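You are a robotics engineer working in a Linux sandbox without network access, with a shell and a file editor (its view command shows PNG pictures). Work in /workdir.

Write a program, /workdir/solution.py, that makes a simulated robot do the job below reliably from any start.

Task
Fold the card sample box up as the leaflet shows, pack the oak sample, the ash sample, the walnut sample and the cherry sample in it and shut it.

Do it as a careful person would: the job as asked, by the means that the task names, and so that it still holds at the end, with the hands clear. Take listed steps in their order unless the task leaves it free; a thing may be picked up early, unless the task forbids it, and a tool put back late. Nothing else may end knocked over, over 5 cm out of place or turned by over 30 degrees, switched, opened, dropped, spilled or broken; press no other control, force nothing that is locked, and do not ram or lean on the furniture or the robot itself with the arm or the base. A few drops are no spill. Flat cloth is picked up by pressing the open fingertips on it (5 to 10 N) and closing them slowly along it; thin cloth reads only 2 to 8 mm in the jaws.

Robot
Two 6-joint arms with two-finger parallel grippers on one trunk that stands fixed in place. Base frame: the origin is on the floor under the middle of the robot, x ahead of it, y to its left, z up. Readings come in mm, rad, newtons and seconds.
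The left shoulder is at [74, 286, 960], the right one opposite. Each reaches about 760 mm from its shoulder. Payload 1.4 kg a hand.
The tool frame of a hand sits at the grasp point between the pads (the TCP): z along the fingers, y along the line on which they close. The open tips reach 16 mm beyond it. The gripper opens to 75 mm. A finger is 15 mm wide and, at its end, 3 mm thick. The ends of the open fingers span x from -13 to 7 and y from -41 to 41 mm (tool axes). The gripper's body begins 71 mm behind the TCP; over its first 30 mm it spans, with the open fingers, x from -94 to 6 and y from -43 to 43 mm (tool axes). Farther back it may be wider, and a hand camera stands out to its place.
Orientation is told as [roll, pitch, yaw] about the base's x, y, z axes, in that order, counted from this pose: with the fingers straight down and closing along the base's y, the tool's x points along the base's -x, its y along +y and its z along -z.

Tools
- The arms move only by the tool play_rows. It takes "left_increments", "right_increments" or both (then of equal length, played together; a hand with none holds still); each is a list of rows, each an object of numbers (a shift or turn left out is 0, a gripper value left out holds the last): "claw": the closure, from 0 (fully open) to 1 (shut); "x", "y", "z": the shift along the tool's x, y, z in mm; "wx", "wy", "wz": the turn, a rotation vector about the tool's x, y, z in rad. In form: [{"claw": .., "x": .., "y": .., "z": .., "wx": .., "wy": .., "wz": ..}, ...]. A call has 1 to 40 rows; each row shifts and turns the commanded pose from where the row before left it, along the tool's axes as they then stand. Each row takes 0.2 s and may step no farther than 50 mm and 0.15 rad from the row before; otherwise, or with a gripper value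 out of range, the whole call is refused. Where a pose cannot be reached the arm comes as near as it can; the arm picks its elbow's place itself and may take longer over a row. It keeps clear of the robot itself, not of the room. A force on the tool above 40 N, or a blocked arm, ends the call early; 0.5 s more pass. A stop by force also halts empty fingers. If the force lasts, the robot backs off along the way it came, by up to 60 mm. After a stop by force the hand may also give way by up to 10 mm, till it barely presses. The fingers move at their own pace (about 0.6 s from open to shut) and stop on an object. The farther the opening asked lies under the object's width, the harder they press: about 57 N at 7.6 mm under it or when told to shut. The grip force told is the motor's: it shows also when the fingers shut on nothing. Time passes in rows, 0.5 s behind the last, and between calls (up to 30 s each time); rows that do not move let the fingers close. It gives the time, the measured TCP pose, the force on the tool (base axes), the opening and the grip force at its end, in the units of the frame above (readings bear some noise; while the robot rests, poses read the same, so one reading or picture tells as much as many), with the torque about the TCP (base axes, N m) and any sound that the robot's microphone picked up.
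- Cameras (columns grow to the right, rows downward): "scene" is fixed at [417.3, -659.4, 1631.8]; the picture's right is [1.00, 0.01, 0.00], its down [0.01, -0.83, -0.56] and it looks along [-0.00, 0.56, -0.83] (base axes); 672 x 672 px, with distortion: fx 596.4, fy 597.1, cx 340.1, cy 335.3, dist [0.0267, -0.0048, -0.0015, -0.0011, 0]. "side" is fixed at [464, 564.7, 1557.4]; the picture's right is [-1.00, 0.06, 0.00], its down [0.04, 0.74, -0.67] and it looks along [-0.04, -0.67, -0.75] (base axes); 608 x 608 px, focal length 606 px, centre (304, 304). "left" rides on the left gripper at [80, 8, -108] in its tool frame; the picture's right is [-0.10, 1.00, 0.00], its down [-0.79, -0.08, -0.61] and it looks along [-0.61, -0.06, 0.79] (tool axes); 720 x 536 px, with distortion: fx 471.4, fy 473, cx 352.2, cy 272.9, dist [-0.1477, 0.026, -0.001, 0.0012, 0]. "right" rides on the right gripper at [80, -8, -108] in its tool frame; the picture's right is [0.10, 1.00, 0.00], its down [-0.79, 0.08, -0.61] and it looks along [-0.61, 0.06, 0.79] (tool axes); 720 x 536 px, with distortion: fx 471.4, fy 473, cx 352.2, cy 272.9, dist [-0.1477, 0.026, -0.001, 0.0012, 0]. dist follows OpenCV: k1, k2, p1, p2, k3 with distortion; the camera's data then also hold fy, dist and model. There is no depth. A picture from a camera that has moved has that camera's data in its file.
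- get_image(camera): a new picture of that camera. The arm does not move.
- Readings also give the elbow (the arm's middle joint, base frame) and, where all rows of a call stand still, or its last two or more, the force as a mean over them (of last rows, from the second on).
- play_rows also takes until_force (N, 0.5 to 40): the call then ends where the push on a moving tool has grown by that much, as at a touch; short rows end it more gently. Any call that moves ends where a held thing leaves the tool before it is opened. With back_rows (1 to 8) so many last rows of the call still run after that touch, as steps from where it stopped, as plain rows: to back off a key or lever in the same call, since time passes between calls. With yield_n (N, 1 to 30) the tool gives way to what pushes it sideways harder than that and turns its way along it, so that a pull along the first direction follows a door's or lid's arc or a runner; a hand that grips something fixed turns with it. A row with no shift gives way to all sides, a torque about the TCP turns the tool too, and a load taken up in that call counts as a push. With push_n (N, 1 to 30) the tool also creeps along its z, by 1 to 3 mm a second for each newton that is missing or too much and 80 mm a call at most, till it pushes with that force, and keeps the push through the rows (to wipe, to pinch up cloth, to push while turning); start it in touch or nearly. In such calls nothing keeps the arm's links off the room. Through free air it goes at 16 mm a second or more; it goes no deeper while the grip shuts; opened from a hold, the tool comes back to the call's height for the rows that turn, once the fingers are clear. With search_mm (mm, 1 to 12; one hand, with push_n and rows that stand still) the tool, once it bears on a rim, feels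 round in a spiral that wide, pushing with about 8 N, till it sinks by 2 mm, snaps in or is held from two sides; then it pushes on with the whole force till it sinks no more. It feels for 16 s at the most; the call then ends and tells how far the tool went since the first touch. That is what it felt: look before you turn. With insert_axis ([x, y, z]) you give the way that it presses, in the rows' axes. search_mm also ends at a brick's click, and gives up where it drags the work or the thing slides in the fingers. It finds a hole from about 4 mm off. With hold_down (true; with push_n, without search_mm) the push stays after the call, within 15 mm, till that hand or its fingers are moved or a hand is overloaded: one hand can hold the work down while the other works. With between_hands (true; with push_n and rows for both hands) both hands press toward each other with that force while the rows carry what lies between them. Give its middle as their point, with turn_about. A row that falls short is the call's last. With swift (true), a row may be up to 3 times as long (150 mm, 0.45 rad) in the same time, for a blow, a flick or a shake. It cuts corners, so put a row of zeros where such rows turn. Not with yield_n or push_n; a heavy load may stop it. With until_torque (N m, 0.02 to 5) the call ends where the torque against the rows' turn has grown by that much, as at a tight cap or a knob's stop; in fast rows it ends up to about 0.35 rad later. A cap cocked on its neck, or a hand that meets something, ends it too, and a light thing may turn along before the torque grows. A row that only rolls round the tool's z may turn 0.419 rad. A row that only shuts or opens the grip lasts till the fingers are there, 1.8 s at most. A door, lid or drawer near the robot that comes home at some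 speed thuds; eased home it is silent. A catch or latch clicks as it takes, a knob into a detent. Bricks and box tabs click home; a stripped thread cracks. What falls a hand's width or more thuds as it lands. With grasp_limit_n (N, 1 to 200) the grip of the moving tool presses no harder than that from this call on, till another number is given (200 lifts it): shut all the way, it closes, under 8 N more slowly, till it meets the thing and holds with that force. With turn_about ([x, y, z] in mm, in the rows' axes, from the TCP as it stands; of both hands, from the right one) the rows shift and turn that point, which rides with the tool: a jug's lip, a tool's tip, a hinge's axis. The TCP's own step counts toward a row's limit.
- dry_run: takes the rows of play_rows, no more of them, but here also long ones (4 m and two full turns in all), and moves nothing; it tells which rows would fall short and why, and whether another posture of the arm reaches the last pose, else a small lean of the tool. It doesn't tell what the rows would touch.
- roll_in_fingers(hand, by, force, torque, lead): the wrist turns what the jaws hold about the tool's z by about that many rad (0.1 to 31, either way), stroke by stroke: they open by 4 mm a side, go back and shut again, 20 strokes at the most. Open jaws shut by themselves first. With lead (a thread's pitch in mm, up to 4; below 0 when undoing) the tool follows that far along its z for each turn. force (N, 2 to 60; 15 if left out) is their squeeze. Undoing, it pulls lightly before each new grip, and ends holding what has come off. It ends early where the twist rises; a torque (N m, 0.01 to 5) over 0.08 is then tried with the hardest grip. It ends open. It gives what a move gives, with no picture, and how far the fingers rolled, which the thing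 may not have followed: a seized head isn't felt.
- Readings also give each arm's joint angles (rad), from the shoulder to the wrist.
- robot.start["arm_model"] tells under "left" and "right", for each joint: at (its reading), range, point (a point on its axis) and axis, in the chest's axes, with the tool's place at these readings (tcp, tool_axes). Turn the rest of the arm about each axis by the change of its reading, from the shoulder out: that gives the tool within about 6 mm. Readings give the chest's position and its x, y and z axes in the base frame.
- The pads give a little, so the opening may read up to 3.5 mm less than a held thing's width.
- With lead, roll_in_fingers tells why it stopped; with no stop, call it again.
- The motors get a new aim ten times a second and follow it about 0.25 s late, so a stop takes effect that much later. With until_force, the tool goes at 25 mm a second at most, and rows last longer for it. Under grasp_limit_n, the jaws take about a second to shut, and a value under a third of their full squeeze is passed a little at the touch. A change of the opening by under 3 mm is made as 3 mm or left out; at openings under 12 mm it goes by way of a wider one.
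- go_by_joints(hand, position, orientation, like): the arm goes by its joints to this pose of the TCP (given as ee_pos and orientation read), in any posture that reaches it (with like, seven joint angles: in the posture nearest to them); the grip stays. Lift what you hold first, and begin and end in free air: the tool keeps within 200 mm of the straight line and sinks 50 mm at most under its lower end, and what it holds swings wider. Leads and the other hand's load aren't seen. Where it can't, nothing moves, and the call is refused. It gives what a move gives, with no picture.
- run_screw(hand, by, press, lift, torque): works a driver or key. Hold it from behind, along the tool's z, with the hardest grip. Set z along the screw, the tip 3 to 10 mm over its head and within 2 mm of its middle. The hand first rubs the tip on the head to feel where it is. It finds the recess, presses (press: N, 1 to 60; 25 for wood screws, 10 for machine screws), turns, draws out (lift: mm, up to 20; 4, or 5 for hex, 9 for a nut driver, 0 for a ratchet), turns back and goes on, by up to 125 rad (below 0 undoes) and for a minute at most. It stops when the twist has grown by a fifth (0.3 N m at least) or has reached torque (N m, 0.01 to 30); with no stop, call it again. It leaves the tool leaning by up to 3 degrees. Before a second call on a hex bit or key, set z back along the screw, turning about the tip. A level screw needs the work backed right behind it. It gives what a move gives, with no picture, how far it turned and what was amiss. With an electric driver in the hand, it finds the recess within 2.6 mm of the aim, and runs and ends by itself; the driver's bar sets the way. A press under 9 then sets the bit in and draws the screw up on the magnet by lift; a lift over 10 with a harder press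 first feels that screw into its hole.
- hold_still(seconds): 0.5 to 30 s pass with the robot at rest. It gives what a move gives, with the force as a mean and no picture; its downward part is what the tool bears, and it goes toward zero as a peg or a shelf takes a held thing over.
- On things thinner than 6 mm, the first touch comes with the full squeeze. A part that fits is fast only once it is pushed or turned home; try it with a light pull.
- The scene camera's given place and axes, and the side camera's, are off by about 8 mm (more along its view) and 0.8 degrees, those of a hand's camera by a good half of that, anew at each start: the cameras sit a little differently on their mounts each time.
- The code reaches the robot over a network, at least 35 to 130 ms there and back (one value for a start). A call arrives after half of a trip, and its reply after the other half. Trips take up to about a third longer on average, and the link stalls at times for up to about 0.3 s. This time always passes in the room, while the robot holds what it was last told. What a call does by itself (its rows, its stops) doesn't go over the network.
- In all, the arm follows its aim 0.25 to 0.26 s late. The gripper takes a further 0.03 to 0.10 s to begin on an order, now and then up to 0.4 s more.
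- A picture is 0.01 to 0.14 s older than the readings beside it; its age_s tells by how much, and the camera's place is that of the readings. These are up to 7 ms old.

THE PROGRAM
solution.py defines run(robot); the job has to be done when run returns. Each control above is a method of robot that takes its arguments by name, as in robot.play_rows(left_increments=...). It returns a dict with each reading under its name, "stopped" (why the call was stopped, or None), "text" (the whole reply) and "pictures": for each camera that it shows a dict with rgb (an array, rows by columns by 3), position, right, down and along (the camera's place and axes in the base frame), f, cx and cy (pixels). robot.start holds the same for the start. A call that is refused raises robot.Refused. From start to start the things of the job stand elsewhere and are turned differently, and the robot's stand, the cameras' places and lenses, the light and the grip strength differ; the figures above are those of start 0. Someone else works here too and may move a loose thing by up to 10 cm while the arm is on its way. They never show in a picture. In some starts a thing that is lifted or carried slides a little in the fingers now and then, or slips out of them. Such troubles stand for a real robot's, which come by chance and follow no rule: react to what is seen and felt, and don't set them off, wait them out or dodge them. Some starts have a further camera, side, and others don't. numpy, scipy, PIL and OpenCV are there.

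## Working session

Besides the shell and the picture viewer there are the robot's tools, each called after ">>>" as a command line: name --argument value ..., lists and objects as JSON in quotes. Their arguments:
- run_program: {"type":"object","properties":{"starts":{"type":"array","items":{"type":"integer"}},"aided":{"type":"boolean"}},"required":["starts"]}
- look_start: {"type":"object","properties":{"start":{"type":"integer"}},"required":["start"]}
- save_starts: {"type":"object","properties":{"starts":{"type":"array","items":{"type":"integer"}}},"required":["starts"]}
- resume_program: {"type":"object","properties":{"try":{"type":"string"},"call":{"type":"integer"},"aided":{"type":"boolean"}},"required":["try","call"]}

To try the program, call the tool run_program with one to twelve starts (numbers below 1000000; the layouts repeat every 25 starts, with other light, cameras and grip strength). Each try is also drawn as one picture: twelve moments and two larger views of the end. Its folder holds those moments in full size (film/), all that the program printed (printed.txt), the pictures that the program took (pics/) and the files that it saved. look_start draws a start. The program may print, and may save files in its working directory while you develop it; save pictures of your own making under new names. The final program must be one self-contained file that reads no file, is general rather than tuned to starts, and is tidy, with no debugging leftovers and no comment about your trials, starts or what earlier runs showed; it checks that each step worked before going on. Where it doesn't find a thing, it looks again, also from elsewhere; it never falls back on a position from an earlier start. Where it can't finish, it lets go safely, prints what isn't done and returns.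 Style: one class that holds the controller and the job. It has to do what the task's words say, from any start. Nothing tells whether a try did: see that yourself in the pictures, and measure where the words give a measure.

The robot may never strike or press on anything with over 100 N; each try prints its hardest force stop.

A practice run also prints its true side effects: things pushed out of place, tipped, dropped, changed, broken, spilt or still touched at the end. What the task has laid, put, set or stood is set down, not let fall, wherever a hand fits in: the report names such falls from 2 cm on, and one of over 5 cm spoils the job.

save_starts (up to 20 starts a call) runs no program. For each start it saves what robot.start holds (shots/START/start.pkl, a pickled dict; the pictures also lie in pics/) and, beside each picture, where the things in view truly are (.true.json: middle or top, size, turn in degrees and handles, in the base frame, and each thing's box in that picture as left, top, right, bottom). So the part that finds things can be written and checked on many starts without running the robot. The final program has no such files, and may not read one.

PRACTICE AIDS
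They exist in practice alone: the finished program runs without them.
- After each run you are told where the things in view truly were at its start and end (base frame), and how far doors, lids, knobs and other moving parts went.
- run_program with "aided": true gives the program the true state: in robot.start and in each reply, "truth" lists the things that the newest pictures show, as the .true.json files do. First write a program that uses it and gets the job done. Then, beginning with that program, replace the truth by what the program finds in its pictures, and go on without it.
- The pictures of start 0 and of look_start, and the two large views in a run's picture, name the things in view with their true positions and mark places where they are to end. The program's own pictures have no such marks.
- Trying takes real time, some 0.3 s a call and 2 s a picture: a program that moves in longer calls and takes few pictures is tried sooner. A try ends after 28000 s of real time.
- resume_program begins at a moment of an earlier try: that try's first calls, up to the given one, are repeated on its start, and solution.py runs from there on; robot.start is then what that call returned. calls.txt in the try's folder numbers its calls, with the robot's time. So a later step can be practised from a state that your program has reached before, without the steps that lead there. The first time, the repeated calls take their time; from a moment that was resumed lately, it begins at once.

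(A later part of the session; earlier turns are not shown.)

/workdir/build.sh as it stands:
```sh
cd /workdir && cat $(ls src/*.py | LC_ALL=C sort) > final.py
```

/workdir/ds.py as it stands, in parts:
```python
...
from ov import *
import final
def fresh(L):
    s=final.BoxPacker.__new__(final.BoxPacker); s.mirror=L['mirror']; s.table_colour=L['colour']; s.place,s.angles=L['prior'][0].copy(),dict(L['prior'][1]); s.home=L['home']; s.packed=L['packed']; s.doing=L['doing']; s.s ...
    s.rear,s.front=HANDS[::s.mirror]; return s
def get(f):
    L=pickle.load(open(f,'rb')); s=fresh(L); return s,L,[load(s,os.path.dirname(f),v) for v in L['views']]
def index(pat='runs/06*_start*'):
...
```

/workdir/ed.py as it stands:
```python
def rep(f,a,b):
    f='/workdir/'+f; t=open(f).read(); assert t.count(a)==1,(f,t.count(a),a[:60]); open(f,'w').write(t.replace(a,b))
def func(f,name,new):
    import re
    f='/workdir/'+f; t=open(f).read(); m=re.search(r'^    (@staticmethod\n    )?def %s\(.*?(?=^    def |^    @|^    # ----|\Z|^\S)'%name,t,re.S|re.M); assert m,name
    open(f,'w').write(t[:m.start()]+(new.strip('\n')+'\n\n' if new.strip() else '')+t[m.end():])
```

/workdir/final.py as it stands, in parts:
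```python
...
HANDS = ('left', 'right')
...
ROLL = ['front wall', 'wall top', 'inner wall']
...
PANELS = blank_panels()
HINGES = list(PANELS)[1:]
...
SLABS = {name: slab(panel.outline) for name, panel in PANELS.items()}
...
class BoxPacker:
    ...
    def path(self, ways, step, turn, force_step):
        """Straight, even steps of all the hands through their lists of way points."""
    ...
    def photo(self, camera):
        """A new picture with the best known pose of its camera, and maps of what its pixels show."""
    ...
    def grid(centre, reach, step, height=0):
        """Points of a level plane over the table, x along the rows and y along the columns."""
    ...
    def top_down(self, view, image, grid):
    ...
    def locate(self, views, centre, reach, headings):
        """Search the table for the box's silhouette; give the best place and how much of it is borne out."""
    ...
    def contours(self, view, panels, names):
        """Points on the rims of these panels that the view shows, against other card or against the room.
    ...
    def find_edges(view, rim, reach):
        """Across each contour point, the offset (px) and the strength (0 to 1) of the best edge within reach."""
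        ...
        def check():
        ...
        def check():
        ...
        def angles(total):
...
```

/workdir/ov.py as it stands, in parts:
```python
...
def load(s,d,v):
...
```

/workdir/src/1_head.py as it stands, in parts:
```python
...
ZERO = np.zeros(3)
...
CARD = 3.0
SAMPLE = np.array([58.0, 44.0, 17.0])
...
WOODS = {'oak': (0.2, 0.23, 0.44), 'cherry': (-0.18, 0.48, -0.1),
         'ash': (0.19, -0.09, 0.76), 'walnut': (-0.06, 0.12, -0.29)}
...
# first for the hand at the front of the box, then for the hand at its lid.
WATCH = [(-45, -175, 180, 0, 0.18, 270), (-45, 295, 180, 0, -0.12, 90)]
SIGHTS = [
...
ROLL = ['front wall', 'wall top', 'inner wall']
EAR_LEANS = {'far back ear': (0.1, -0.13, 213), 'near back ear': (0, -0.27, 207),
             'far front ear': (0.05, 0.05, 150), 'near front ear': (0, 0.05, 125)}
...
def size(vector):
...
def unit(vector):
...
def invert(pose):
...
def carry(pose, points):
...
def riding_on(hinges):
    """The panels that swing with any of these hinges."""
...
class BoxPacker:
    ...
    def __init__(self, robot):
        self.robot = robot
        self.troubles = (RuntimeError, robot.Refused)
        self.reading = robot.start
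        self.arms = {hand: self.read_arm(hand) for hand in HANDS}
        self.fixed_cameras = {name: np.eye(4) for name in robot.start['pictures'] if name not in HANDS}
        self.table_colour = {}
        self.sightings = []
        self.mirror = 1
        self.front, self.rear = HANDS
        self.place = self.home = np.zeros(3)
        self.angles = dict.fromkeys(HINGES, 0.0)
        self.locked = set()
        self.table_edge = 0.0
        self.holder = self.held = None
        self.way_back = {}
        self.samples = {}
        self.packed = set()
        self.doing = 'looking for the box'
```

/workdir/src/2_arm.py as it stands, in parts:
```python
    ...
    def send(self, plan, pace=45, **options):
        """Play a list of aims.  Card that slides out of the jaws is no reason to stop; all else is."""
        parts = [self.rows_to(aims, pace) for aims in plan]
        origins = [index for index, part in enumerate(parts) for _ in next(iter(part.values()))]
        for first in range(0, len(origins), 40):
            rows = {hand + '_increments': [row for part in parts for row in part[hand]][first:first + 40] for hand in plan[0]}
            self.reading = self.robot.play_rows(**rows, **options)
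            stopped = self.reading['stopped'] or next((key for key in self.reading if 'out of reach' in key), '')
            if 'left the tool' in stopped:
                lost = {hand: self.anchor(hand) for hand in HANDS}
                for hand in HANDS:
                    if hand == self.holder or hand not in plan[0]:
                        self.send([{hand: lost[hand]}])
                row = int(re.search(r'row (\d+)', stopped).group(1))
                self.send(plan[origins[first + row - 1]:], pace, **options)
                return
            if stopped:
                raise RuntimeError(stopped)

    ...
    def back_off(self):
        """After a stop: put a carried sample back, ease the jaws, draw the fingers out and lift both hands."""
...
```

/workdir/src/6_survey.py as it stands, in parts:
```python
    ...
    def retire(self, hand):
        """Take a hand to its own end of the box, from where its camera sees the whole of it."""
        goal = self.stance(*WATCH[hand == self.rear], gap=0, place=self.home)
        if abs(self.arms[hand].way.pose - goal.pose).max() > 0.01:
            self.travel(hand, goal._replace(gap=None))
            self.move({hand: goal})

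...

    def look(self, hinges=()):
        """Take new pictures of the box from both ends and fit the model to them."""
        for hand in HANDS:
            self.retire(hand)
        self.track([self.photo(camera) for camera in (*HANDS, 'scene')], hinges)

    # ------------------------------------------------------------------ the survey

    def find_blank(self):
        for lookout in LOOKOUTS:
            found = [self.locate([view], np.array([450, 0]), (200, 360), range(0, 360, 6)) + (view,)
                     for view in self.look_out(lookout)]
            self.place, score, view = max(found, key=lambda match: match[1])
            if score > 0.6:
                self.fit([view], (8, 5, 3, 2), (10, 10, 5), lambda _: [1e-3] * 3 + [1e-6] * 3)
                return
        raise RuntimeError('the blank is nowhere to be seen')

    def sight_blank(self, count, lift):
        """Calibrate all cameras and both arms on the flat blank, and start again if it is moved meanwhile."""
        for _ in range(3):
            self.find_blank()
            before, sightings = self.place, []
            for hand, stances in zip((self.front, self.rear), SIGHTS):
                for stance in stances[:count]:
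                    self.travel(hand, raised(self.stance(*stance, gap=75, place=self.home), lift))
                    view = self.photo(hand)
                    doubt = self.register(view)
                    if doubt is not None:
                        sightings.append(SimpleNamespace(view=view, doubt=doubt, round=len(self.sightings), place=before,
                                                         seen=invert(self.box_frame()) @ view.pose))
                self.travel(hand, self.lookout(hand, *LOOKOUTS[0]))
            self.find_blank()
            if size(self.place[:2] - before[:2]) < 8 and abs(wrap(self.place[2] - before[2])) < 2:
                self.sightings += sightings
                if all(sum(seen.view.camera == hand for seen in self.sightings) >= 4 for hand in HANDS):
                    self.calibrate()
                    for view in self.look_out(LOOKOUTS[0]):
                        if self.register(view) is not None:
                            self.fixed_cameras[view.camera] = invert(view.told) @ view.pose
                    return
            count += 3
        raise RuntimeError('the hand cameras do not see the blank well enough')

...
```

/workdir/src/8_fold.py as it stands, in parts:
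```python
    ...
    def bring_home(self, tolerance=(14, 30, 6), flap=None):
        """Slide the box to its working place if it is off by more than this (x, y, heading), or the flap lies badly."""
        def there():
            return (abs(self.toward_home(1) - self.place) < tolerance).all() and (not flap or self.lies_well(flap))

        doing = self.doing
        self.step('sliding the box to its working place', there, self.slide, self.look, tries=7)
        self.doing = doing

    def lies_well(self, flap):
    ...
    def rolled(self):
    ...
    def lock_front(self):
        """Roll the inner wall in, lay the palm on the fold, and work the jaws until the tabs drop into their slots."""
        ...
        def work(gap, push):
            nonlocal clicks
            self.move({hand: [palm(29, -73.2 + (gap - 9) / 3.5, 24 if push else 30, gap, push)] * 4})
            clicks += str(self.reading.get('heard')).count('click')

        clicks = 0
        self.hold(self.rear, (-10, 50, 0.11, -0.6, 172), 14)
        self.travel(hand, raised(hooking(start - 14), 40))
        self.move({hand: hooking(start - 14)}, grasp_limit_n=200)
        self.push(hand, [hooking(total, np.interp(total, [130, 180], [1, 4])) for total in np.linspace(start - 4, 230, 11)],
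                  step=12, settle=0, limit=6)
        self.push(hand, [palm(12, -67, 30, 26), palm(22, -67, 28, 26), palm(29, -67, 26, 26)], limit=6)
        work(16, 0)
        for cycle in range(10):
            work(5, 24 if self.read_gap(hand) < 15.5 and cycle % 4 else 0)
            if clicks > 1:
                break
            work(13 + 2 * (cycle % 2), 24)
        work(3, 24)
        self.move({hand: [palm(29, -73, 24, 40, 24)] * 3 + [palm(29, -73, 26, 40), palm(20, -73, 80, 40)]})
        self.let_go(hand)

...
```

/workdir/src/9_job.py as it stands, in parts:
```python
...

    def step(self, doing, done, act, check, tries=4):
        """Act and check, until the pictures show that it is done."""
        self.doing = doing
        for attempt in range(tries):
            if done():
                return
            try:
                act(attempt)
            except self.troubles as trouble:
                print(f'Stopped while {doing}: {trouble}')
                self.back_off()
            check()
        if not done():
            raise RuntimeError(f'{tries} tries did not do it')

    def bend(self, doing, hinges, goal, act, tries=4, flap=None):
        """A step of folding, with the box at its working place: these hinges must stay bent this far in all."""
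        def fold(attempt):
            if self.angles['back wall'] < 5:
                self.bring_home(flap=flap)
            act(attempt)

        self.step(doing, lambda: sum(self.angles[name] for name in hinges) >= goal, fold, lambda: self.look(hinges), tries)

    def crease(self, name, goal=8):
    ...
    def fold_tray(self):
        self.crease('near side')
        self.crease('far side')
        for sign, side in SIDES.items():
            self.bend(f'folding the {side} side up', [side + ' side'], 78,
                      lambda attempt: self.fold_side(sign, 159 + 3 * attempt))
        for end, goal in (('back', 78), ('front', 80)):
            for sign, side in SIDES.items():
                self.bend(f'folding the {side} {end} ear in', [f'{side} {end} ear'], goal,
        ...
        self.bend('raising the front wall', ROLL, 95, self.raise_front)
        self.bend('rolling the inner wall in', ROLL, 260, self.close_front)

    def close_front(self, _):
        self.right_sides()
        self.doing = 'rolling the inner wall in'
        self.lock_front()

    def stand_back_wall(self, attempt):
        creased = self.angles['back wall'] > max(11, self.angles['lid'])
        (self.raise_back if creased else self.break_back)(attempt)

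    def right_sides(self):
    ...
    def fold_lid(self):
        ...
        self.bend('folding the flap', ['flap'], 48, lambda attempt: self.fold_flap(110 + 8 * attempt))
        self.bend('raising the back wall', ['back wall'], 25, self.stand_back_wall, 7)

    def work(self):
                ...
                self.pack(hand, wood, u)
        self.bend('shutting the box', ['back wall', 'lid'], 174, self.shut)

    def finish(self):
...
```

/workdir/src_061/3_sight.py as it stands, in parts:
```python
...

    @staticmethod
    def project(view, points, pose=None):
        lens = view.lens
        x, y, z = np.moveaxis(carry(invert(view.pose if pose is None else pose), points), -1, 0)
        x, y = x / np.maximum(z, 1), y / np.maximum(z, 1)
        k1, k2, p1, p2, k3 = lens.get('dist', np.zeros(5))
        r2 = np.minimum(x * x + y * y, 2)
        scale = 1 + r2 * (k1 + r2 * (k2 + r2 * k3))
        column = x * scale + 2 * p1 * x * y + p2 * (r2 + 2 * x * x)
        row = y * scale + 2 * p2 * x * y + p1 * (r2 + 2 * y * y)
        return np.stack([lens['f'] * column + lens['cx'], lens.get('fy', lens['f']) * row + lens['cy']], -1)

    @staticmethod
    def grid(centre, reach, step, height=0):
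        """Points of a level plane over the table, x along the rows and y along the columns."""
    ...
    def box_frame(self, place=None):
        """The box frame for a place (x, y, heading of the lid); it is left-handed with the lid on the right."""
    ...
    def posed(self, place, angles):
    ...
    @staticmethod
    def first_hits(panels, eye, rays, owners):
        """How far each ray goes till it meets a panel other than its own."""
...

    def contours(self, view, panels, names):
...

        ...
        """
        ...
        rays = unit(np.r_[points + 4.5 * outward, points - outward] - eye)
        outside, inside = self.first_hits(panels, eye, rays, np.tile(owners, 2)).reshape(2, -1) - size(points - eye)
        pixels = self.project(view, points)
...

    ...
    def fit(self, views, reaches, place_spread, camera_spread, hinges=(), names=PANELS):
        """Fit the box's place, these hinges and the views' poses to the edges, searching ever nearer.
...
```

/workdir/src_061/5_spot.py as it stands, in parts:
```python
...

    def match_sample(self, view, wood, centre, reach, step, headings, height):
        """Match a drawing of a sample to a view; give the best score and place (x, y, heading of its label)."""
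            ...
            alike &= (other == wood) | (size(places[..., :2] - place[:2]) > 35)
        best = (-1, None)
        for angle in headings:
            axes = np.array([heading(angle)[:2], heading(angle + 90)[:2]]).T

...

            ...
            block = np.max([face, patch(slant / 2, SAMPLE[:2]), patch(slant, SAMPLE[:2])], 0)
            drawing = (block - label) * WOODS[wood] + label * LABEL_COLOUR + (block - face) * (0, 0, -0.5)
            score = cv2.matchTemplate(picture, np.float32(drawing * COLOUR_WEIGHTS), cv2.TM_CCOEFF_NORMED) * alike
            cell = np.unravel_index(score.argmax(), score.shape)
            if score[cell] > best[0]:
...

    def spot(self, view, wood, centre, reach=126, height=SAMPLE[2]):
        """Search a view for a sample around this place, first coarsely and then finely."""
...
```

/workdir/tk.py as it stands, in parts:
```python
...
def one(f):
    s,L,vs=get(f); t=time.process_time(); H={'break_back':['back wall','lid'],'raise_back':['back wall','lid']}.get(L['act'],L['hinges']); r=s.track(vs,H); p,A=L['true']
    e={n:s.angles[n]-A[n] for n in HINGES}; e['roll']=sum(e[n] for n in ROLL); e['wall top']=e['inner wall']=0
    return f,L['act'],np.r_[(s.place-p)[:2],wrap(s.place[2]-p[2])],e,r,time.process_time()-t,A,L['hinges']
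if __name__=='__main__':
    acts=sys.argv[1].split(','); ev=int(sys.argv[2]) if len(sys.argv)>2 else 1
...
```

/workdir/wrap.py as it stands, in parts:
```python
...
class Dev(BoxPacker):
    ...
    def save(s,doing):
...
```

View /workdir/v/a.png

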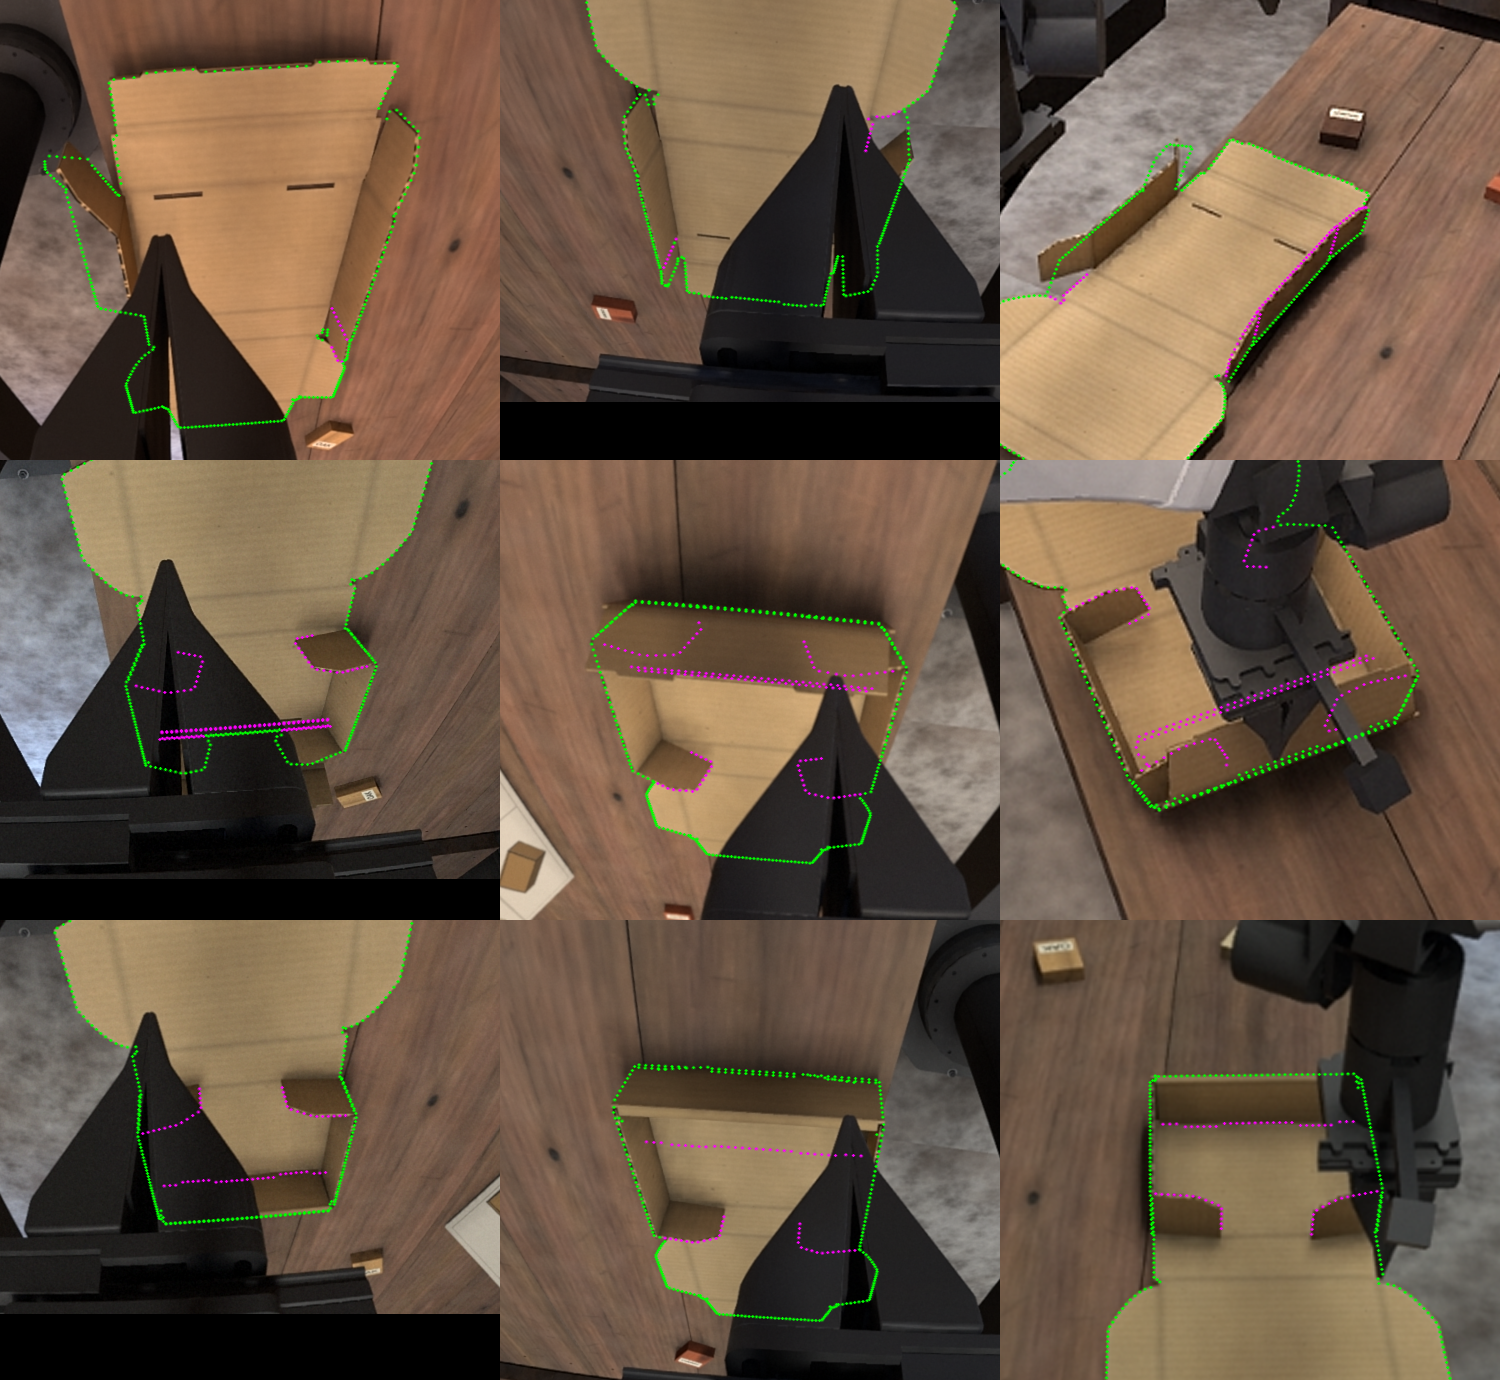

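```bash
cd /workdir; cat > /tmp/e.py <<'EOF'
import sys; sys.path.insert(0,'/workdir')
from ed import *
func('src/3_sight.py','first_hits','''
    @staticmethod
    def first_hits(panels, eye, rays, owners=-1):
        """How far each ray goes till it meets a panel other than its own, and how far that one faces up."""
        nearest, facing = np.full(len(rays), np.inf), np.zeros(len(rays))
        for index, (name, pose) in enumerate(panels.items()):
            planes, local = SLABS[name].planes, carry(invert(pose), eye)
            slope = planes[:, :3] @ pose[:3, :3].T @ rays.T + 1e-9
            reach = -(planes[:, :3] @ local + planes[:, 3])[:, None] / slope
            enter, leave = np.where(slope < 0, reach, 0).max(0), np.where(slope > 0, reach, np.inf).min(0)
            met = (enter < np.minimum(leave, nearest)) & (owners != index)
            nearest[met], facing[met] = enter[met], pose[2, 2] * np.sign(local[2])
        return nearest, facing
''')
rep('src/3_sight.py','np.tile(owners, 2)).reshape','np.tile(owners, 2))[0].reshape')
open('/workdir/src/3b_track.py','w').write('''
    def probe(self, view):
        """Rays through a view's pixels around the box, and how much each of them shows card, and lit card."""
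        lens, middle = view.lens, carry(self.box_frame(), (0, 70, 40)) - view.pose[:3, 3]
        step = max(2, round(4 * lens['f'] / size(middle)))
        rows, columns = (cells.ravel() for cells in np.mgrid[:view.card.shape[0]:step, :view.card.shape[1]:step])
        matrix = np.array([[lens['f'], 0, lens['cx']], [0, lens.get('fy', lens['f']), lens['cy']], [0, 0, 1]])
        flat = cv2.undistortPoints(np.float32(np.c_[columns, rows]), matrix, np.array(lens.get('dist', np.zeros(5))))
        rays = unit(np.c_[flat[:, 0], np.ones(len(flat))]) @ view.pose[:3, :3].T
        light, card = view.colour[rows, columns, 2], view.card[rows, columns]
        card = card - 0.5 * (1 - view.brown[rows, columns]) * (light > -0.5)
        near = (size(np.cross(rays, middle)) < 260) & (abs(card) > 0.2)
        lit = np.percentile(light[near & (card > 0.5)], 85) if (near & (card > 0.5)).any() else 0
        return view.pose[:3, 3], rays[near], card[near], (np.clip((light - lit + 0.3) / 0.15, -1, 1) * (card > 0.5))[near]

    def scan(self, probes, ranges):
        """Try all these angles of these hinges, and keep the ones that put card, light and shade where they are seen."""
        names, panels = riding_on(ranges), self.posed(self.place, self.angles)
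        others = {name: pose for name, pose in panels.items() if name not in names}
        grounds = [self.first_hits(others, eye, rays) for eye, rays, _, _ in probes]

        def likeness(guess):
            panels, score = self.posed(self.place, {**self.angles, **guess}), 0
            for (eye, rays, card, lit), ground in zip(probes, grounds):
                hits = self.first_hits({name: panels[name] for name in names}, eye, rays)
                depth, facing = np.where(hits[0] < ground[0], hits, ground)
                score += (card + 0.5 * lit * np.clip((facing - 0.55) / 0.3, -1, 1))[depth < np.inf].sum()
            return score - 0.05 * sum(abs(angle - self.angles[name]) for name, angle in guess.items())

        guesses = [dict(zip(ranges, angles)) for angles in product(*ranges.values())]
        if 'front wall' in ranges and 'inner wall' in ranges:
            guesses = [{**guess, 'wall top': guess['inner wall'] ** 2 / 90} for guess in guesses]
        self.angles.update(max(guesses, key=likeness))

    def track(self, views, hinges):
        """Fit the model to new views, after work on these hinges; tell the share of its outline that they bear out."""
        def camera_spread(view):
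            return [1.5] * 3 + [0.003] * 3 if view.camera in HANDS else [0.5] * 3 + [0.001] * 3

        swung = [name for name in riding_on(hinges) if name not in self.locked]
        loose = [name for name in HINGES if name not in self.locked and (name in swung or abs(self.angles[name]) > 2)]
        self.fit(views, (24, 16, 10, 6, 4, 3), (15, 15, 4), camera_spread, (), set(PANELS) - set(swung))
        probes, chief = [self.probe(view) for view in views], [name for name in hinges if name != 'wall top']
        if chief:
            self.scan(probes, {name: range(0, 96, 5) if chief[1:] else range(0, 126, 3) for name in chief})
        for name in swung + loose:
            step = 1 if name in ('back wall', 'lid') else 3
            self.scan(probes, {name: np.minimum(self.angles[name] + step * np.arange(-12, 13), 96 if name in ROLL else 130)})
        return self.fit(views, (8, 5, 3, 2), (3, 3, 1), camera_spread, loose)[0]
''')
EOF
python3 /tmp/e.py; sh build.sh; sed -i '/like est/d' tv.py; time python3 tk.py raise_front,lock_front,break_back,raise_back,shut,fold_side 1 2>&1 | tail -60
```

```text
break_back 5 rms [0.5 0.8 0.3] share 0.71..0.84 t 4.0 bw-1.2~0.4 flap-2.3~1.0 fs+0.1~0.1 ffe+0.0~0.1 fbe-1.2~1.8 Fw-0.3~0.2 ns+0.1~0.1 nfe+0.0~0.1 nbe-1.3~3.4 Nw+0.4~1.2 roll+0.0~0.0
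    060:5/25 [ 0.7 -0.2 -0.6] 0.79 ['bw'] nbe-8(86)
    060:8/24 [-0.6  1.1  0.1] 0.71 ['bw'] fbe-5(86)
fold_side 24 rms [0.3 0.8 0.2] share 0.85..0.95 t 0.9 flap-0.3~0.3 fs+0.4~0.2 ffe+0.1~0.3 fbe-0.3~0.2 Fw-0.5~0.3 ns-0.2~1.1 nfe-0.4~0.3 nbe-0.1~8.6 Nw-1.1~0.4 roll-0.6~0.7
    061:23/08 [-0.3  0.7  0.3] 0.92 ['ns'] nbe+30(-10)
lock_front 12 rms [0.6 1.  0.4] share 0.84..0.93 t 2.6 fw-1.0~1.6 flap-0.4~0.3 fs+0.3~0.4 ffe-2.9~8.4 fbe-0.1~3.3 Fw-0.3~0.2 ns+0.7~0.8 nfe-2.2~7.7 nbe-0.2~2.9 Nw-0.7~0.4 roll-15.7~13.2
    060:1/24 [0.4 1.1 0.7] 0.84 ['fw', 'wt', 'iw'] ffe-5(90) fbe+9(80) nbe+8(86) roll-14(268)
    060:12/20 [-0.6  0.9 -0.5] 0.93 ['fw', 'wt', 'iw'] ffe+17(88) nfe-12(87)
    060:12/21 [-0.3  0.6  0.2] 0.92 ['fw', 'wt', 'iw'] ffe+14(88) nfe-12(87)
    060:12/22 [-0.7  1.1 -0.2] 0.91 ['fw', 'wt', 'iw'] ffe+9(88)
    060:5/20 [-0.3  2.2 -0.5] 0.86 ['fw', 'wt', 'iw'] ffe-8(90) nfe-6(90) roll-17(269)
    060:8/20 [-0.5 -0.5  0.2] 0.85 ['fw', 'wt', 'iw'] ffe-7(90) nfe+14(90) roll-34(269)
    061:12/17 [-0.8 -0.  -0.1] 0.86 ['fw', 'wt', 'iw'] ffe-6(90) nfe+11(90) roll-17(268)
    061:19/19 [-0.8  0.6 -0.5] 0.88 ['fw', 'wt', 'iw'] ffe+5(90) nfe-6(90) roll-12(269)
    061:23/19 [-1.   0.6  0.5] 0.90 ['fw', 'wt', 'iw'] ffe-7(90) nfe-5(90) roll-31(268)
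    061:3/19 [0.1 1.7 0.2] 0.86 ['fw', 'wt', 'iw'] roll-24(268)
    061:8/18 [-0.3  0.  -0.2] 0.85 ['fw', 'wt', 'iw'] ffe-6(90) roll-34(268)
raise_back 8 rms [0.6 0.6 0.3] share 0.75..0.86 t 3.2 bw-1.1~0.8 lid+1.0~0.5 flap-1.9~0.8 fs+0.0~0.0 ffe+0.0~0.0 fbe-1.9~2.2 Fw-0.2~0.3 ns+0.0~0.0 nfe+0.0~0.1 nbe-0.8~3.6 Nw+1.1~1.5 roll+0.0~0.1
    060:5/26 [ 1.3  0.  -0.5] 0.82 ['bw'] nbe-9(86)
    060:8/25 [-0.5  0.7  0.1] 0.76 ['bw'] fbe-6(87)
    061:19/30 [-0.4 -0.5 -0.4] 0.84 ['bw'] fbe-6(82)
raise_front 16 rms [0.6 1.  0.4] share 0.69..0.92 t 2.1 fw+0.8~7.6 flap+0.0~0.2 fs+0.2~0.4 ffe+15.4~12.0 fbe-1.1~1.0 Fw-0.1~0.2 ns+0.3~1.0 nfe-1.0~10.4 nbe-0.2~2.4 Nw-0.2~0.3 roll-1.1~11.7
    060:1/23 [-0.1  1.  -0.3] 0.89 ['fw', 'wt', 'iw'] ffe+7(88) nfe-18(91)
    060:5/19 [-0.1  2.5 -0.2] 0.91 ['fw', 'wt', 'iw'] ffe+20(88) nfe+18(86)
    060:8/19 [-0.3 -0.4  0.2] 0.85 ['fw', 'wt', 'iw'] ffe+23(88)
    061:1/16 [1.9 0.3 0.3] 0.69 ['fw', 'wt', 'iw'] fw+28(61) ffe+28(90) roll+40(100)
    061:1/18 [0.4 1.  0.3] 0.82 ['fw', 'wt', 'iw'] ffe+8(90)
    061:1/19 [1.1 1.5 0.4] 0.81 ['fw', 'wt', 'iw'] fw+9(61) ffe+24(90) nfe+10(90) roll-13(101)
    061:12/16 [-0.4  0.8 -0.1] 0.92 ['fw', 'wt', 'iw'] nfe+9(84)
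    061:19/18 [ 0.3 -0.3 -0.5] 0.88 ['fw', 'wt', 'iw'] ffe+17(89)
    061:23/17 [-0.1  0.8  0.5] 0.82 ['fw', 'wt', 'iw'] fw+16(54) ffe+14(87) nfe+24(83) roll-20(99)
    061:23/18 [0.3 1.4 0.6] 0.88 ['fw', 'wt', 'iw'] ffe+17(87) nfe+5(83)
    061:3/18 [-0.   1.4  0.4] 0.86 ['fw', 'wt', 'iw'] ffe-15(89) nfe-15(91)
    061:8/16 [-1.  -0.2  0.4] 0.83 ['fw', 'wt', 'iw'] ffe+27(84)
    061:8/17 [ 0.3 -0.1  0.2] 0.80 ['fw', 'wt', 'iw'] ffe+24(84) nfe-6(84)
shut 10 rms [0.5 0.8 0.3] share 0.40..0.76 t 3.1 bw-0.7~8.0 lid+2.8~18.8 flap-13.0~16.9 fs+0.0~0.7 fbe-0.2~4.8 Fw-19.9~32.8 ns+0.0~0.7 nbe-0.2~3.8 Nw+6.5~8.6 roll+0.0~0.1
    060:5/33 [0.4 0.4 0.3] 0.40 ['bw', 'lid'] bw+17(52) lid+25(52) flap-24(24) fbe-8(87) Fw-70(95) Nw+7(97)
    060:5/34 [ 0.   0.5 -0.2] 0.40 ['bw', 'lid'] bw-9(56) lid+44(54) flap-22(24) fbe-8(88) Fw-71(95)
    060:5/35 [ 0.2  1.  -0. ] 0.43 ['bw', 'lid'] bw-9(57) lid+43(54) flap-16(12) Fw-67(92) Nw+28(97)
    060:5/36 [0.5 0.3 0.4] 0.45 ['bw', 'lid'] bw-14(62) lid+42(54) flap-22(20) fbe+9(89) Fw-71(92) Nw+22(97)
    060:8/32 [ 0.4 -1.  -0.4] 0.70 ['bw', 'lid'] flap+17(54) Nw+9(94)
    060:8/33 [ 0.4 -0.1 -0.3] 0.76 ['bw', 'lid'] flap+16(54)
    060:8/34 [ 0.6 -0.2 -0.4] 0.75 ['bw', 'lid'] flap+14(54) Nw+6(94)
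    060:8/35 [ 0.3 -1.6 -0.3] 0.68 ['bw', 'lid'] flap+14(54) Nw+6(94)
    061:12/33 [-0.5  0.5 -0.3] 0.75 ['bw', 'lid'] flap-11(85) Fw-13(92) nbe-7(89)
    061:3/46 [0.9 1.3 0.1] 0.70 ['bw', 'lid'] flap-15(85) Fw-27(89) nbe-7(90) Nw+7(93)
real	1m26.428s
user	2m49.757s
sys	0m0.324s
```

```bash
cd /workdir; cat > /tmp/e.py <<'EOF'
import sys; sys.path.insert(0,'/workdir')
from ed import *
rep('src/3b_track.py','''        lit = np.percentile(light[near & (card > 0.5)], 85) if (near & (card > 0.5)).any() else 0
        return view.pose[:3, 3], rays[near], card[near], (np.clip((light - lit + 0.3) / 0.15, -1, 1) * (card > 0.5))[near]
''','''        if view.camera not in self.card_light:
            self.card_light[view.camera] = np.median(light[card > 0.5])
        lit = np.clip((light - self.card_light[view.camera] + 0.27) / 0.15, -1, 1) * (card > 0.5)
        return SimpleNamespace(view=view, eye=view.pose[:3, 3], rays=rays[near], card=card[near], lit=lit[near])
''')
func('src/3b_track.py','scan','''
    def scan(self, probes, ranges, inertia=0):
        """Try all these angles of these hinges; keep those that put card, light, shade and edges where they are seen."""
        names, panels = riding_on(ranges), self.posed(self.place, self.angles)
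        others = {name: pose for name, pose in panels.items() if name not in names}
        grounds = [self.first_hits(others, probe.eye, probe.rays) for probe in probes]

        def likeness(guess):
            panels = self.posed(self.place, {**self.angles, **guess})
            score = -inertia * sum(abs(angle - self.angles[name]) for name, angle in guess.items())
            for probe, ground in zip(probes, grounds):
                hits = self.first_hits({name: panels[name] for name in names}, probe.eye, probe.rays)
                depth, facing = np.where(hits[0] < ground[0], hits, ground)
                score += (probe.card + SW * probe.lit * np.clip((facing - 0.55) / 0.3, -1, 1))[depth < np.inf].sum()
                rim = self.contours(probe.view, panels, names)
                offset, strength = self.find_edges(probe.view, rim, 4)
                shown = probe.view.brown[tuple(np.int32(rim.pixels[:, ::-1] - 3 * rim.normals[:, ::-1]).T)]
                score += EW * (strength * np.exp(-(offset / 4) ** 2) - 0.35 * shown).sum()
            return score

        guesses = [dict(zip(ranges, angles)) for angles in product(*ranges.values())]
        if 'front wall' in ranges and 'inner wall' in ranges:
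            guesses = [{**guess, 'wall top': guess['inner wall'] ** 2 / 90} for guess in guesses]
        self.angles.update(max(guesses, key=likeness))
''')
func('src/3b_track.py','track','''
    def track(self, views, hinges):
        """Fit the model to new views, after work on these hinges; tell the share of its outline that they bear out."""
        def camera_spread(view):
            return [1.5] * 3 + [0.003] * 3 if view.camera in HANDS else [0.5] * 3 + [0.001] * 3

        swung = [name for name in riding_on(hinges) if name not in self.locked]
        loose = [name for name in HINGES if name not in self.locked and (name in swung or abs(self.angles[name]) > 2)]
        self.fit(views, (24, 16, 10, 6, 4, 3), (15, 15, 4), camera_spread, (), set(PANELS) - set(swung))
        probes, chief = [self.probe(view) for view in views], [name for name in hinges if name != 'wall top']
        sides = [name for name in loose if 'side' in name]
        for name in sides:
            self.scan(probes, {name: self.angles[name] + np.arange(-24, 25, 3)}, 0.5)
        if chief:
            self.scan(probes, {name: range(0, 96, 5) if chief[1:] else range(0, 126, 3) for name in chief})
        for name in swung + sides + chief:
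            step = 1 if name in ('back wall', 'lid') else 3
            angles = np.minimum(self.angles[name] + step * np.arange(-12, 13), 93 if name in ROLL else 130)
            self.scan(probes, {name: angles}, 0.2 if name in hinges else 0.5)
        return self.fit(views, (8, 5, 3, 2), (3, 3, 1), camera_spread, loose)[0]
''')
rep('src/1_head.py','        self.table_colour = {}\n','        self.table_colour, self.card_light = {}, {}\n')
rep('ds.py',"s=fresh(L); return s,L,","""s=fresh(L); d=os.path.dirname(f); s.card_light={}
    if os.path.exists(d+'/cl.pkl'): s.card_light=pickle.load(open(d+'/cl.pkl','rb'))
    else: [s.probe(load(s,d,v)) for v in pickle.load(open(d+'/look_01.pkl','rb'))['views']]; pickle.dump(s.card_light,open(d+'/cl.tmp%d'%os.getpid(),'wb')); os.rename(d+'/cl.tmp%d'%os.getpid(),d+'/cl.pkl')
    return s,L,""")
rep('ds.py',"import final\n","import final\nfinal.SW,final.EW=float(os.environ.get('SW',.3)),float(os.environ.get('EW',1.5))\n")
rep('tk.py',"e['wall top']=e['inner wall']=0","e['wall top']=e['inner wall']=0\n    if A['front wall']>30: e['far front ear']=e['near front ear']=0\n    if A['lid']>80: e['far wing']=e['near wing']=e['flap']=e['far back ear']=e['near back ear']=0")
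EOF
python3 /tmp/e.py; sh build.sh; time T=6 python3 tk.py raise_front,lock_front,break_back,raise_back,shut,fold_side 1 2>&1 | tail -60 | cut -c1-150
```

```text
break_back 5 rms [0.6 0.8 0.3] share 0.71..0.84 t 8.4 bw-1.6~0.3 flap-2.6~0.8 fs+0.1~0.1 fbe-1.4~1.6 Fw-0.2~0.2 ns+0.1~0.1 nbe-1.0~1.7 Nw+0.5~1.2 roll
fold_side 24 rms [0.3 0.8 0.2] share 0.85..0.95 t 1.9 flap-0.4~0.3 fs+0.4~0.2 ffe+0.1~0.3 fbe-0.3~0.2 Fw-0.5~0.3 ns-0.3~1.1 nfe-0.4~0.3 nbe-0.1~10.0 N
    061:23/08 [-0.3  0.7  0.3] 0.92 ['ns'] nbe+35(-10)
lock_front 12 rms [0.6 0.9 0.4] share 0.82..0.93 t 5.3 fw-0.7~1.5 flap-0.5~0.3 fs+0.3~0.4 fbe-0.2~0.9 Fw-0.2~0.2 ns+0.7~0.9 nbe-0.3~1.5 Nw-0.9~0.5 rol
    060:1/24 [0.5 1.2 0.7] 0.82 ['fw', 'wt', 'iw'] roll+9(268)
    060:5/20 [-0.2  2.2 -0.5] 0.85 ['fw', 'wt', 'iw'] roll-16(269)
    060:8/20 [-0.5 -0.4  0.2] 0.85 ['fw', 'wt', 'iw'] roll-34(269)
    061:12/17 [-0.8 -0.  -0.1] 0.86 ['fw', 'wt', 'iw'] roll-17(268)
    061:19/19 [-0.8  0.6 -0.5] 0.89 ['fw', 'wt', 'iw'] roll-12(269)
    061:23/19 [-1.   0.6  0.5] 0.90 ['fw', 'wt', 'iw'] roll-31(268)
    061:8/18 [-0.3  0.  -0.2] 0.85 ['fw', 'wt', 'iw'] roll-34(268)
raise_back 8 rms [0.6 0.6 0.3] share 0.75..0.86 t 7.3 bw-1.2~0.9 lid+1.0~0.6 flap-1.9~0.6 fs+0.0~0.0 fbe-1.6~1.5 Fw-0.2~0.3 ns+0.0~0.0 nbe-0.4~1.8 Nw+
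raise_front 16 rms [0.6 1.  0.4] share 0.71..0.92 t 5.0 fw+0.8~6.8 flap-0.0~0.3 fs+0.2~0.4 fbe-1.0~0.8 Fw-0.1~0.2 ns+0.3~1.0 nbe-0.3~1.7 Nw-0.5~0.1 ro
    061:1/16 [1.9 0.5 0.3] 0.71 ['fw', 'wt', 'iw'] fw+27(61) roll+39(100)
    061:8/17 [ 0.2 -0.1  0.3] 0.78 ['fw', 'wt', 'iw'] fw+10(53) roll-19(120)
shut 10 rms [0.6 0.9 0.3] share 0.67..0.85 t 7.3 bw-0.9~4.1 lid+1.7~0.9 flap+9.5~12.0 fs+0.0~0.7 fbe+0.0~1.8 Fw+0.0~1.8 ns+0.0~0.7 nbe-0.0~0.8 Nw+0.1~
    060:5/33 [0.8 0.6 0.2] 0.74 ['bw', 'lid'] flap+37(24) Nw-20(97)
    060:5/34 [ 0.5  0.6 -0.2] 0.77 ['bw', 'lid'] bw-8(56)
    060:5/35 [0.6 0.8 0. ] 0.85 ['bw', 'lid'] bw-7(57)
    060:5/36 [1.  0.6 0.3] 0.77 ['bw', 'lid'] bw-13(62) flap+25(20)
    060:8/33 [ 0.4 -0.1 -0.3] 0.75 ['bw', 'lid'] flap+16(54)
    060:8/34 [ 0.6 -0.2 -0.4] 0.76 ['bw', 'lid'] flap+15(54)
    060:8/35 [ 0.3 -1.6 -0.3] 0.67 ['bw', 'lid'] flap+14(54)
real	3m8.427s
user	6m9.403s
sys	0m0.311s
```

```bash
cd /workdir; cat > /tmp/e.py <<'EOF'
import sys; sys.path.insert(0,'/workdir')
from ed import *
rep('src/3b_track.py','SW *','0.3 *'); rep('src/3b_track.py','EW *','1.5 *')
rep('src/1_head.py','WATCH = [(-45, -175, 180, 0, 0.18, 270), (-45, 295, 180, 0, -0.12, 90)]','WATCH = [(-15, -175, 180, 0, 0.18, 270), (-15, 295, 180, 0, -0.12, 90)]')
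rep('src/1_head.py',"EAR_LEANS =","LOCKED = {**dict.fromkeys(ROLL, 89.5), 'far side': 89, 'near side': 89, 'far front ear': 90, 'near front ear': 90}\nEAR_LEANS =")
rep('src/1_head.py',"        self.locked = set()\n","        self.locked, self.clicks = {}, 0\n")
rep('src/6_survey.py','gap=0, place=self.home)\n        if abs','gap=75, place=self.home)\n        if abs')
func('src/6_survey.py','look','''
    def look(self, hinges=()):
        """Fit the model to new pictures from both ends, seeking the box more widely if need be; give the views."""
        place, angles = self.place, dict(self.angles)
        for attempt in range(3):
            if attempt == 2:
                self.find_blank()
            for hand in HANDS:
                self.retire(hand)
            views = [self.photo(camera) for camera in (*HANDS, 'scene')]
            if attempt == 1:
                self.place, _ = self.locate(views, place[:2], (120, 120), place[2] + np.arange(-48, 49, 4))
            if self.track(views, hinges) > 0.62 - 0.06 * attempt:
                return views
            self.angles = dict(angles)
        raise RuntimeError('the box does not look as it should')
''')
rep('src/2_arm.py','''            stopped = self.reading['stopped'] or''','''            self.clicks += str(self.reading.get('heard')).count('click')
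            stopped = self.reading['stopped'] or''')
rep('src/8_fold.py','''            nonlocal clicks
''','')
rep('src/8_fold.py','''            clicks += str(self.reading.get('heard')).count('click')

        clicks = 0
''','''
        self.clicks = 0
''')
rep('src/8_fold.py','if clicks > 1:','if self.clicks > 1:')
rep('src/8_fold.py','''        work(3, 24)
''','''        work(3, 24)
        work(17, 28)
''')
rep('src/9_job.py','''        self.bend('rolling the inner wall in', ROLL, 260, self.close_front)

    def close_front(self, _):
        self.right_sides()
        self.doing = 'rolling the inner wall in'
        self.lock_front()
''','''        self.step('rolling the inner wall in', lambda: self.locked, self.close_front, self.check_front, tries=5)

    def close_front(self, _):
        self.bring_home()
        self.right_sides()
        self.lock_front()

    def check_front(self):
        """The front is locked if both tabs have clicked and the wall stays up with the inner wall rolled in."""
        self.look(ROLL)
        if self.clicks > 1 and self.angles['front wall'] > 80 and self.rolled() > 200:
            self.locked = LOCKED
            self.angles.update(LOCKED)
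''')
rep('src/8_fold.py','''        self.clicks = 0
''','''        if self.angles['front wall'] < 80:
            self.clicks = 0
''')
func('src/9_job.py','step','''
    def step(self, doing, done, act, check, tries=4):
        """Act and check, until the pictures show that it is done."""
        for attempt in range(tries):
            if done():
                return
            try:
                self.doing = doing
                act(attempt)
            except self.troubles as trouble:
                print(f'Stopped while {self.doing}: {trouble}')
                self.back_off()
            self.doing = doing
            check()
        if not done():
            raise RuntimeError(f'{tries} tries did not do it')
''')
rep('src/8_fold.py','''        doing = self.doing
        self.step('sliding the box to its working place', there, self.slide, self.look, tries=7)
        self.doing = doing
''','''        self.step('sliding the box to its working place', there, self.slide, self.look, tries=7)
''')
func('src/9_job.py','bend','''
    def bend(self, doing, hinges, goal, act, tries=4, flap=None):
        """A step of folding, with the box at its working place: these hinges must stay bent this far in all."""
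        def fold(attempt):
            self.bring_home(flap=flap)
            act(attempt)

        self.step(doing, lambda: sum(self.angles[name] for name in hinges) >= goal, fold, lambda: self.look(hinges), tries)
''')
rep('src/9_job.py',"""        self.bend('raising the back wall', ['back wall'], 25, self.stand_back_wall, 7)
""","""        self.step('raising the back wall', lambda: self.angles['back wall'] > 24, self.stand_back_wall,
                  lambda: self.look(BACK), tries=7)
""")
rep('src/9_job.py',"""        creased = self.angles['back wall'] > max(11, self.angles['lid'])
""","""        if self.angles['back wall'] < 5:
            self.bring_home()
        creased = self.angles['back wall'] > max(10, self.angles['lid'])
""")
rep('src/9_job.py',"""        self.bend('shutting the box', ['back wall', 'lid'], 174, self.shut)
""","""        self.step('shutting the box', lambda: self.angles['back wall'] + self.angles['lid'] > 176, self.shut,
                  lambda: self.look(BACK))
""")
rep('src/1_head.py',"LOCKED =","BACK = ['back wall', 'lid']\nLOCKED =")
# samples on card
rep('src/5_spot.py','headings, height):','headings, height):')
rep('src/5_spot.py',"""        best = (-1, None)
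""","""        ground = np.median(view.colour[view.card > 0.5], 0) if height > SAMPLE[2] else ZERO
        best = (-1, None)
""")
rep('src/5_spot.py',"""+ (block - face) * (0, 0, -0.5)
""","""+ (block - face) * (0, 0, -0.5)
            drawing += (1 - block) * ground
""")
rep('ds.py',"final.SW,final.EW=float(os.environ.get('SW',.3)),float(os.environ.get('EW',1.5))\n","")
EOF
python3 /tmp/e.py; sh build.sh; cat > /tmp/t.py <<'EOF'
import sys; sys.path.insert(0,'/workdir')
from ds import *
for f,L in index():
    if L['act']!='transfer' or not L['packed']: continue
    s,L,vs=get(f); s.track(vs,())
    if len(L['packed']) not in (2,4): continue
    o=''
    for w in WOODS:
        r=[s.spot(v,w,s.place[:2],66,CARD+SAMPLE[2]) for v in vs]; b=max(r,key=lambda m:m[0])
        o+=' %s%s %s %s'%(w[:2],'*' if w in L['packed'] else '',I([100*x[0] for x in r]),I(carry(invert(s.box_frame()),[*b[1][:2],0])[:2]))
    print(f[5:16],o)
EOF
python3 /tmp/t.py; python3 tk.py slide 1 | cut -c1-150
```

```text
060_start5/  oa* [51,64,42] [37,-26] ch [0,0,0] [-70,-62] as* [30,52,49] [-35,-24] wa [0,0,0] [-70,-62]
060_start5/  oa* [28,53,48] [38,-32] ch* [41,81,20] [36,38] as* [20,66,49] [-33,-25] wa* [29,56,26] [30,37]
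060_start8/  oa [44,34,41] [61,-42] ch* [66,70,74] [37,-24] as [40,55,57] [-48,40] wa* [44,42,71] [-40,-24]
060_start8/  oa* [66,58,64] [40,32] ch* [53,67,78] [37,-29] as* [51,44,72] [-45,33] wa* [36,41,69] [-40,-28]
061_start12  oa* [69,67,60] [34,-23] ch [0,0,0] [-66,-66] as* [56,56,61] [-38,-23] wa [0,0,0] [-66,-66]
061_start12  oa* [65,53,57] [35,-25] ch* [67,69,64] [35,35] as* [47,67,68] [-38,-26] wa* [47,50,70] [-38,31]
061_start3/  oa* [59,63,42] [37,-27] ch [0,0,0] [-69,-63] as* [60,52,67] [-38,-23] wa [0,0,0] [-69,-63]
061_start3/  oa* [50,53,43] [37,-31] ch* [63,73,0] [39,31] as* [33,63,71] [-36,-28] wa* [42,51,81] [-38,33]
slide 85 rms [0.3 0.6 0.2] share 0.00..0.96 t 0.3 flap+0.1~0.2 fs+0.0~0.2 ffe+0.0~0.1 fbe+0.0~1.1 Fw+0.0~0.2 ns+0.0~0.3 nfe+0.0~0.2 nbe+0.0~0.5 Nw-0.7
    061:8/30 [0. 0. 0.] 0.00 ['Nw'] Nw+42(0)
    061:8/38 [0. 0. 0.] 0.00 ['Nw'] Nw+42(0)
    061:8/46 [0. 0. 0.] 0.00 ['Nw'] Nw+42(0)
    061:8/54 [0. 0. 0.] 0.00 ['Nw'] Nw+42(0)
    061:8/62 [0. 0. 0.] 0.00 ['Nw'] Nw+42(0)
```

```bash
cd /workdir; cat > /tmp/t.py <<'EOF'
import sys; sys.path.insert(0,'/workdir')
from ds import *
ims=[]
for f,L in index():
    if L['act']!='transfer' or len(L['packed']) not in (1,2,4): continue
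    s,L,vs=get(f); s.track(vs,()); o=''
    for u,v0 in ((38,-23),(-38,-23),(38,30),(-38,30)):
        c=carry(s.box_frame(),(u,v0,0))[:2]; r=[]
        for v in vs:
            P=s.top_down(v,v.colour,s.grid(c,(36,24),1,20)); g=np.median(v.colour[v.card>.5],0)
            r.append(((P[...,1]<g[1]-0.22)&(P[...,2]>g[2]-0.35)).sum())
        o+=' '+I(r)
    print(f[5:16],len(L['packed']),o,(g*100).round())
    if len(L['packed'])==4: ims+=[s.top_down(v,v.lens['rgb'],s.grid(s.place[:2],(100,90),.6,20)).astype(np.uint8) for v in vs]
save(ims[:12],6)
EOF
python3 /tmp/t.py
```

```text
060_start5/ 1  [314,545,41] [0,0,697] [0,0,117] [0,0,63] [17. 16. 13.]
060_start5/ 2  [349,543,87] [0,619,1194] [0,0,119] [0,0,47] [17. 16.  9.]
060_start5/ 4  [229,478,65] [0,644,1495] [384,528,3] [0,117,496] [17. 17.  6.]
060_start8/ 1  [535,570,560] [0,0,0] [0,0,0] [0,0,0] [18. 13. 20.]
060_start8/ 2  [546,570,572] [627,0,790] [0,0,0] [0,1,0] [18. 15. 16.]
060_start8/ 4  [519,578,604] [665,0,849] [617,606,685] [1550,389,2460] [ 18.  17. -13.]
061_start12 1  [621,524,484] [0,0,0] [0,0,0] [19,0,0] [17.  6. 28.]
061_start12 1  [676,547,486] [28,0,0] [0,0,0] [82,0,0] [17.  6. 28.]
061_start12 2  [678,553,486] [32,662,649] [0,0,0] [48,0,0] [18.  6. 26.]
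061_start12 4  [692,564,479] [21,664,656] [629,523,460] [350,693,621] [17.  6. 22.]
061_start3/ 1  [284,563,137] [0,0,0] [0,0,0] [0,0,0] [17.  7. 32.]
061_start3/ 1  [246,549,137] [0,0,0] [0,0,5] [0,0,0] [17.  7. 32.]
061_start3/ 2  [280,557,84] [0,570,624] [0,0,5] [0,0,0] [17.  7. 28.]
061_start3/ 4  [237,547,149] [0,631,632] [599,552,42] [2,28,602] [17.  7. 26.]
```

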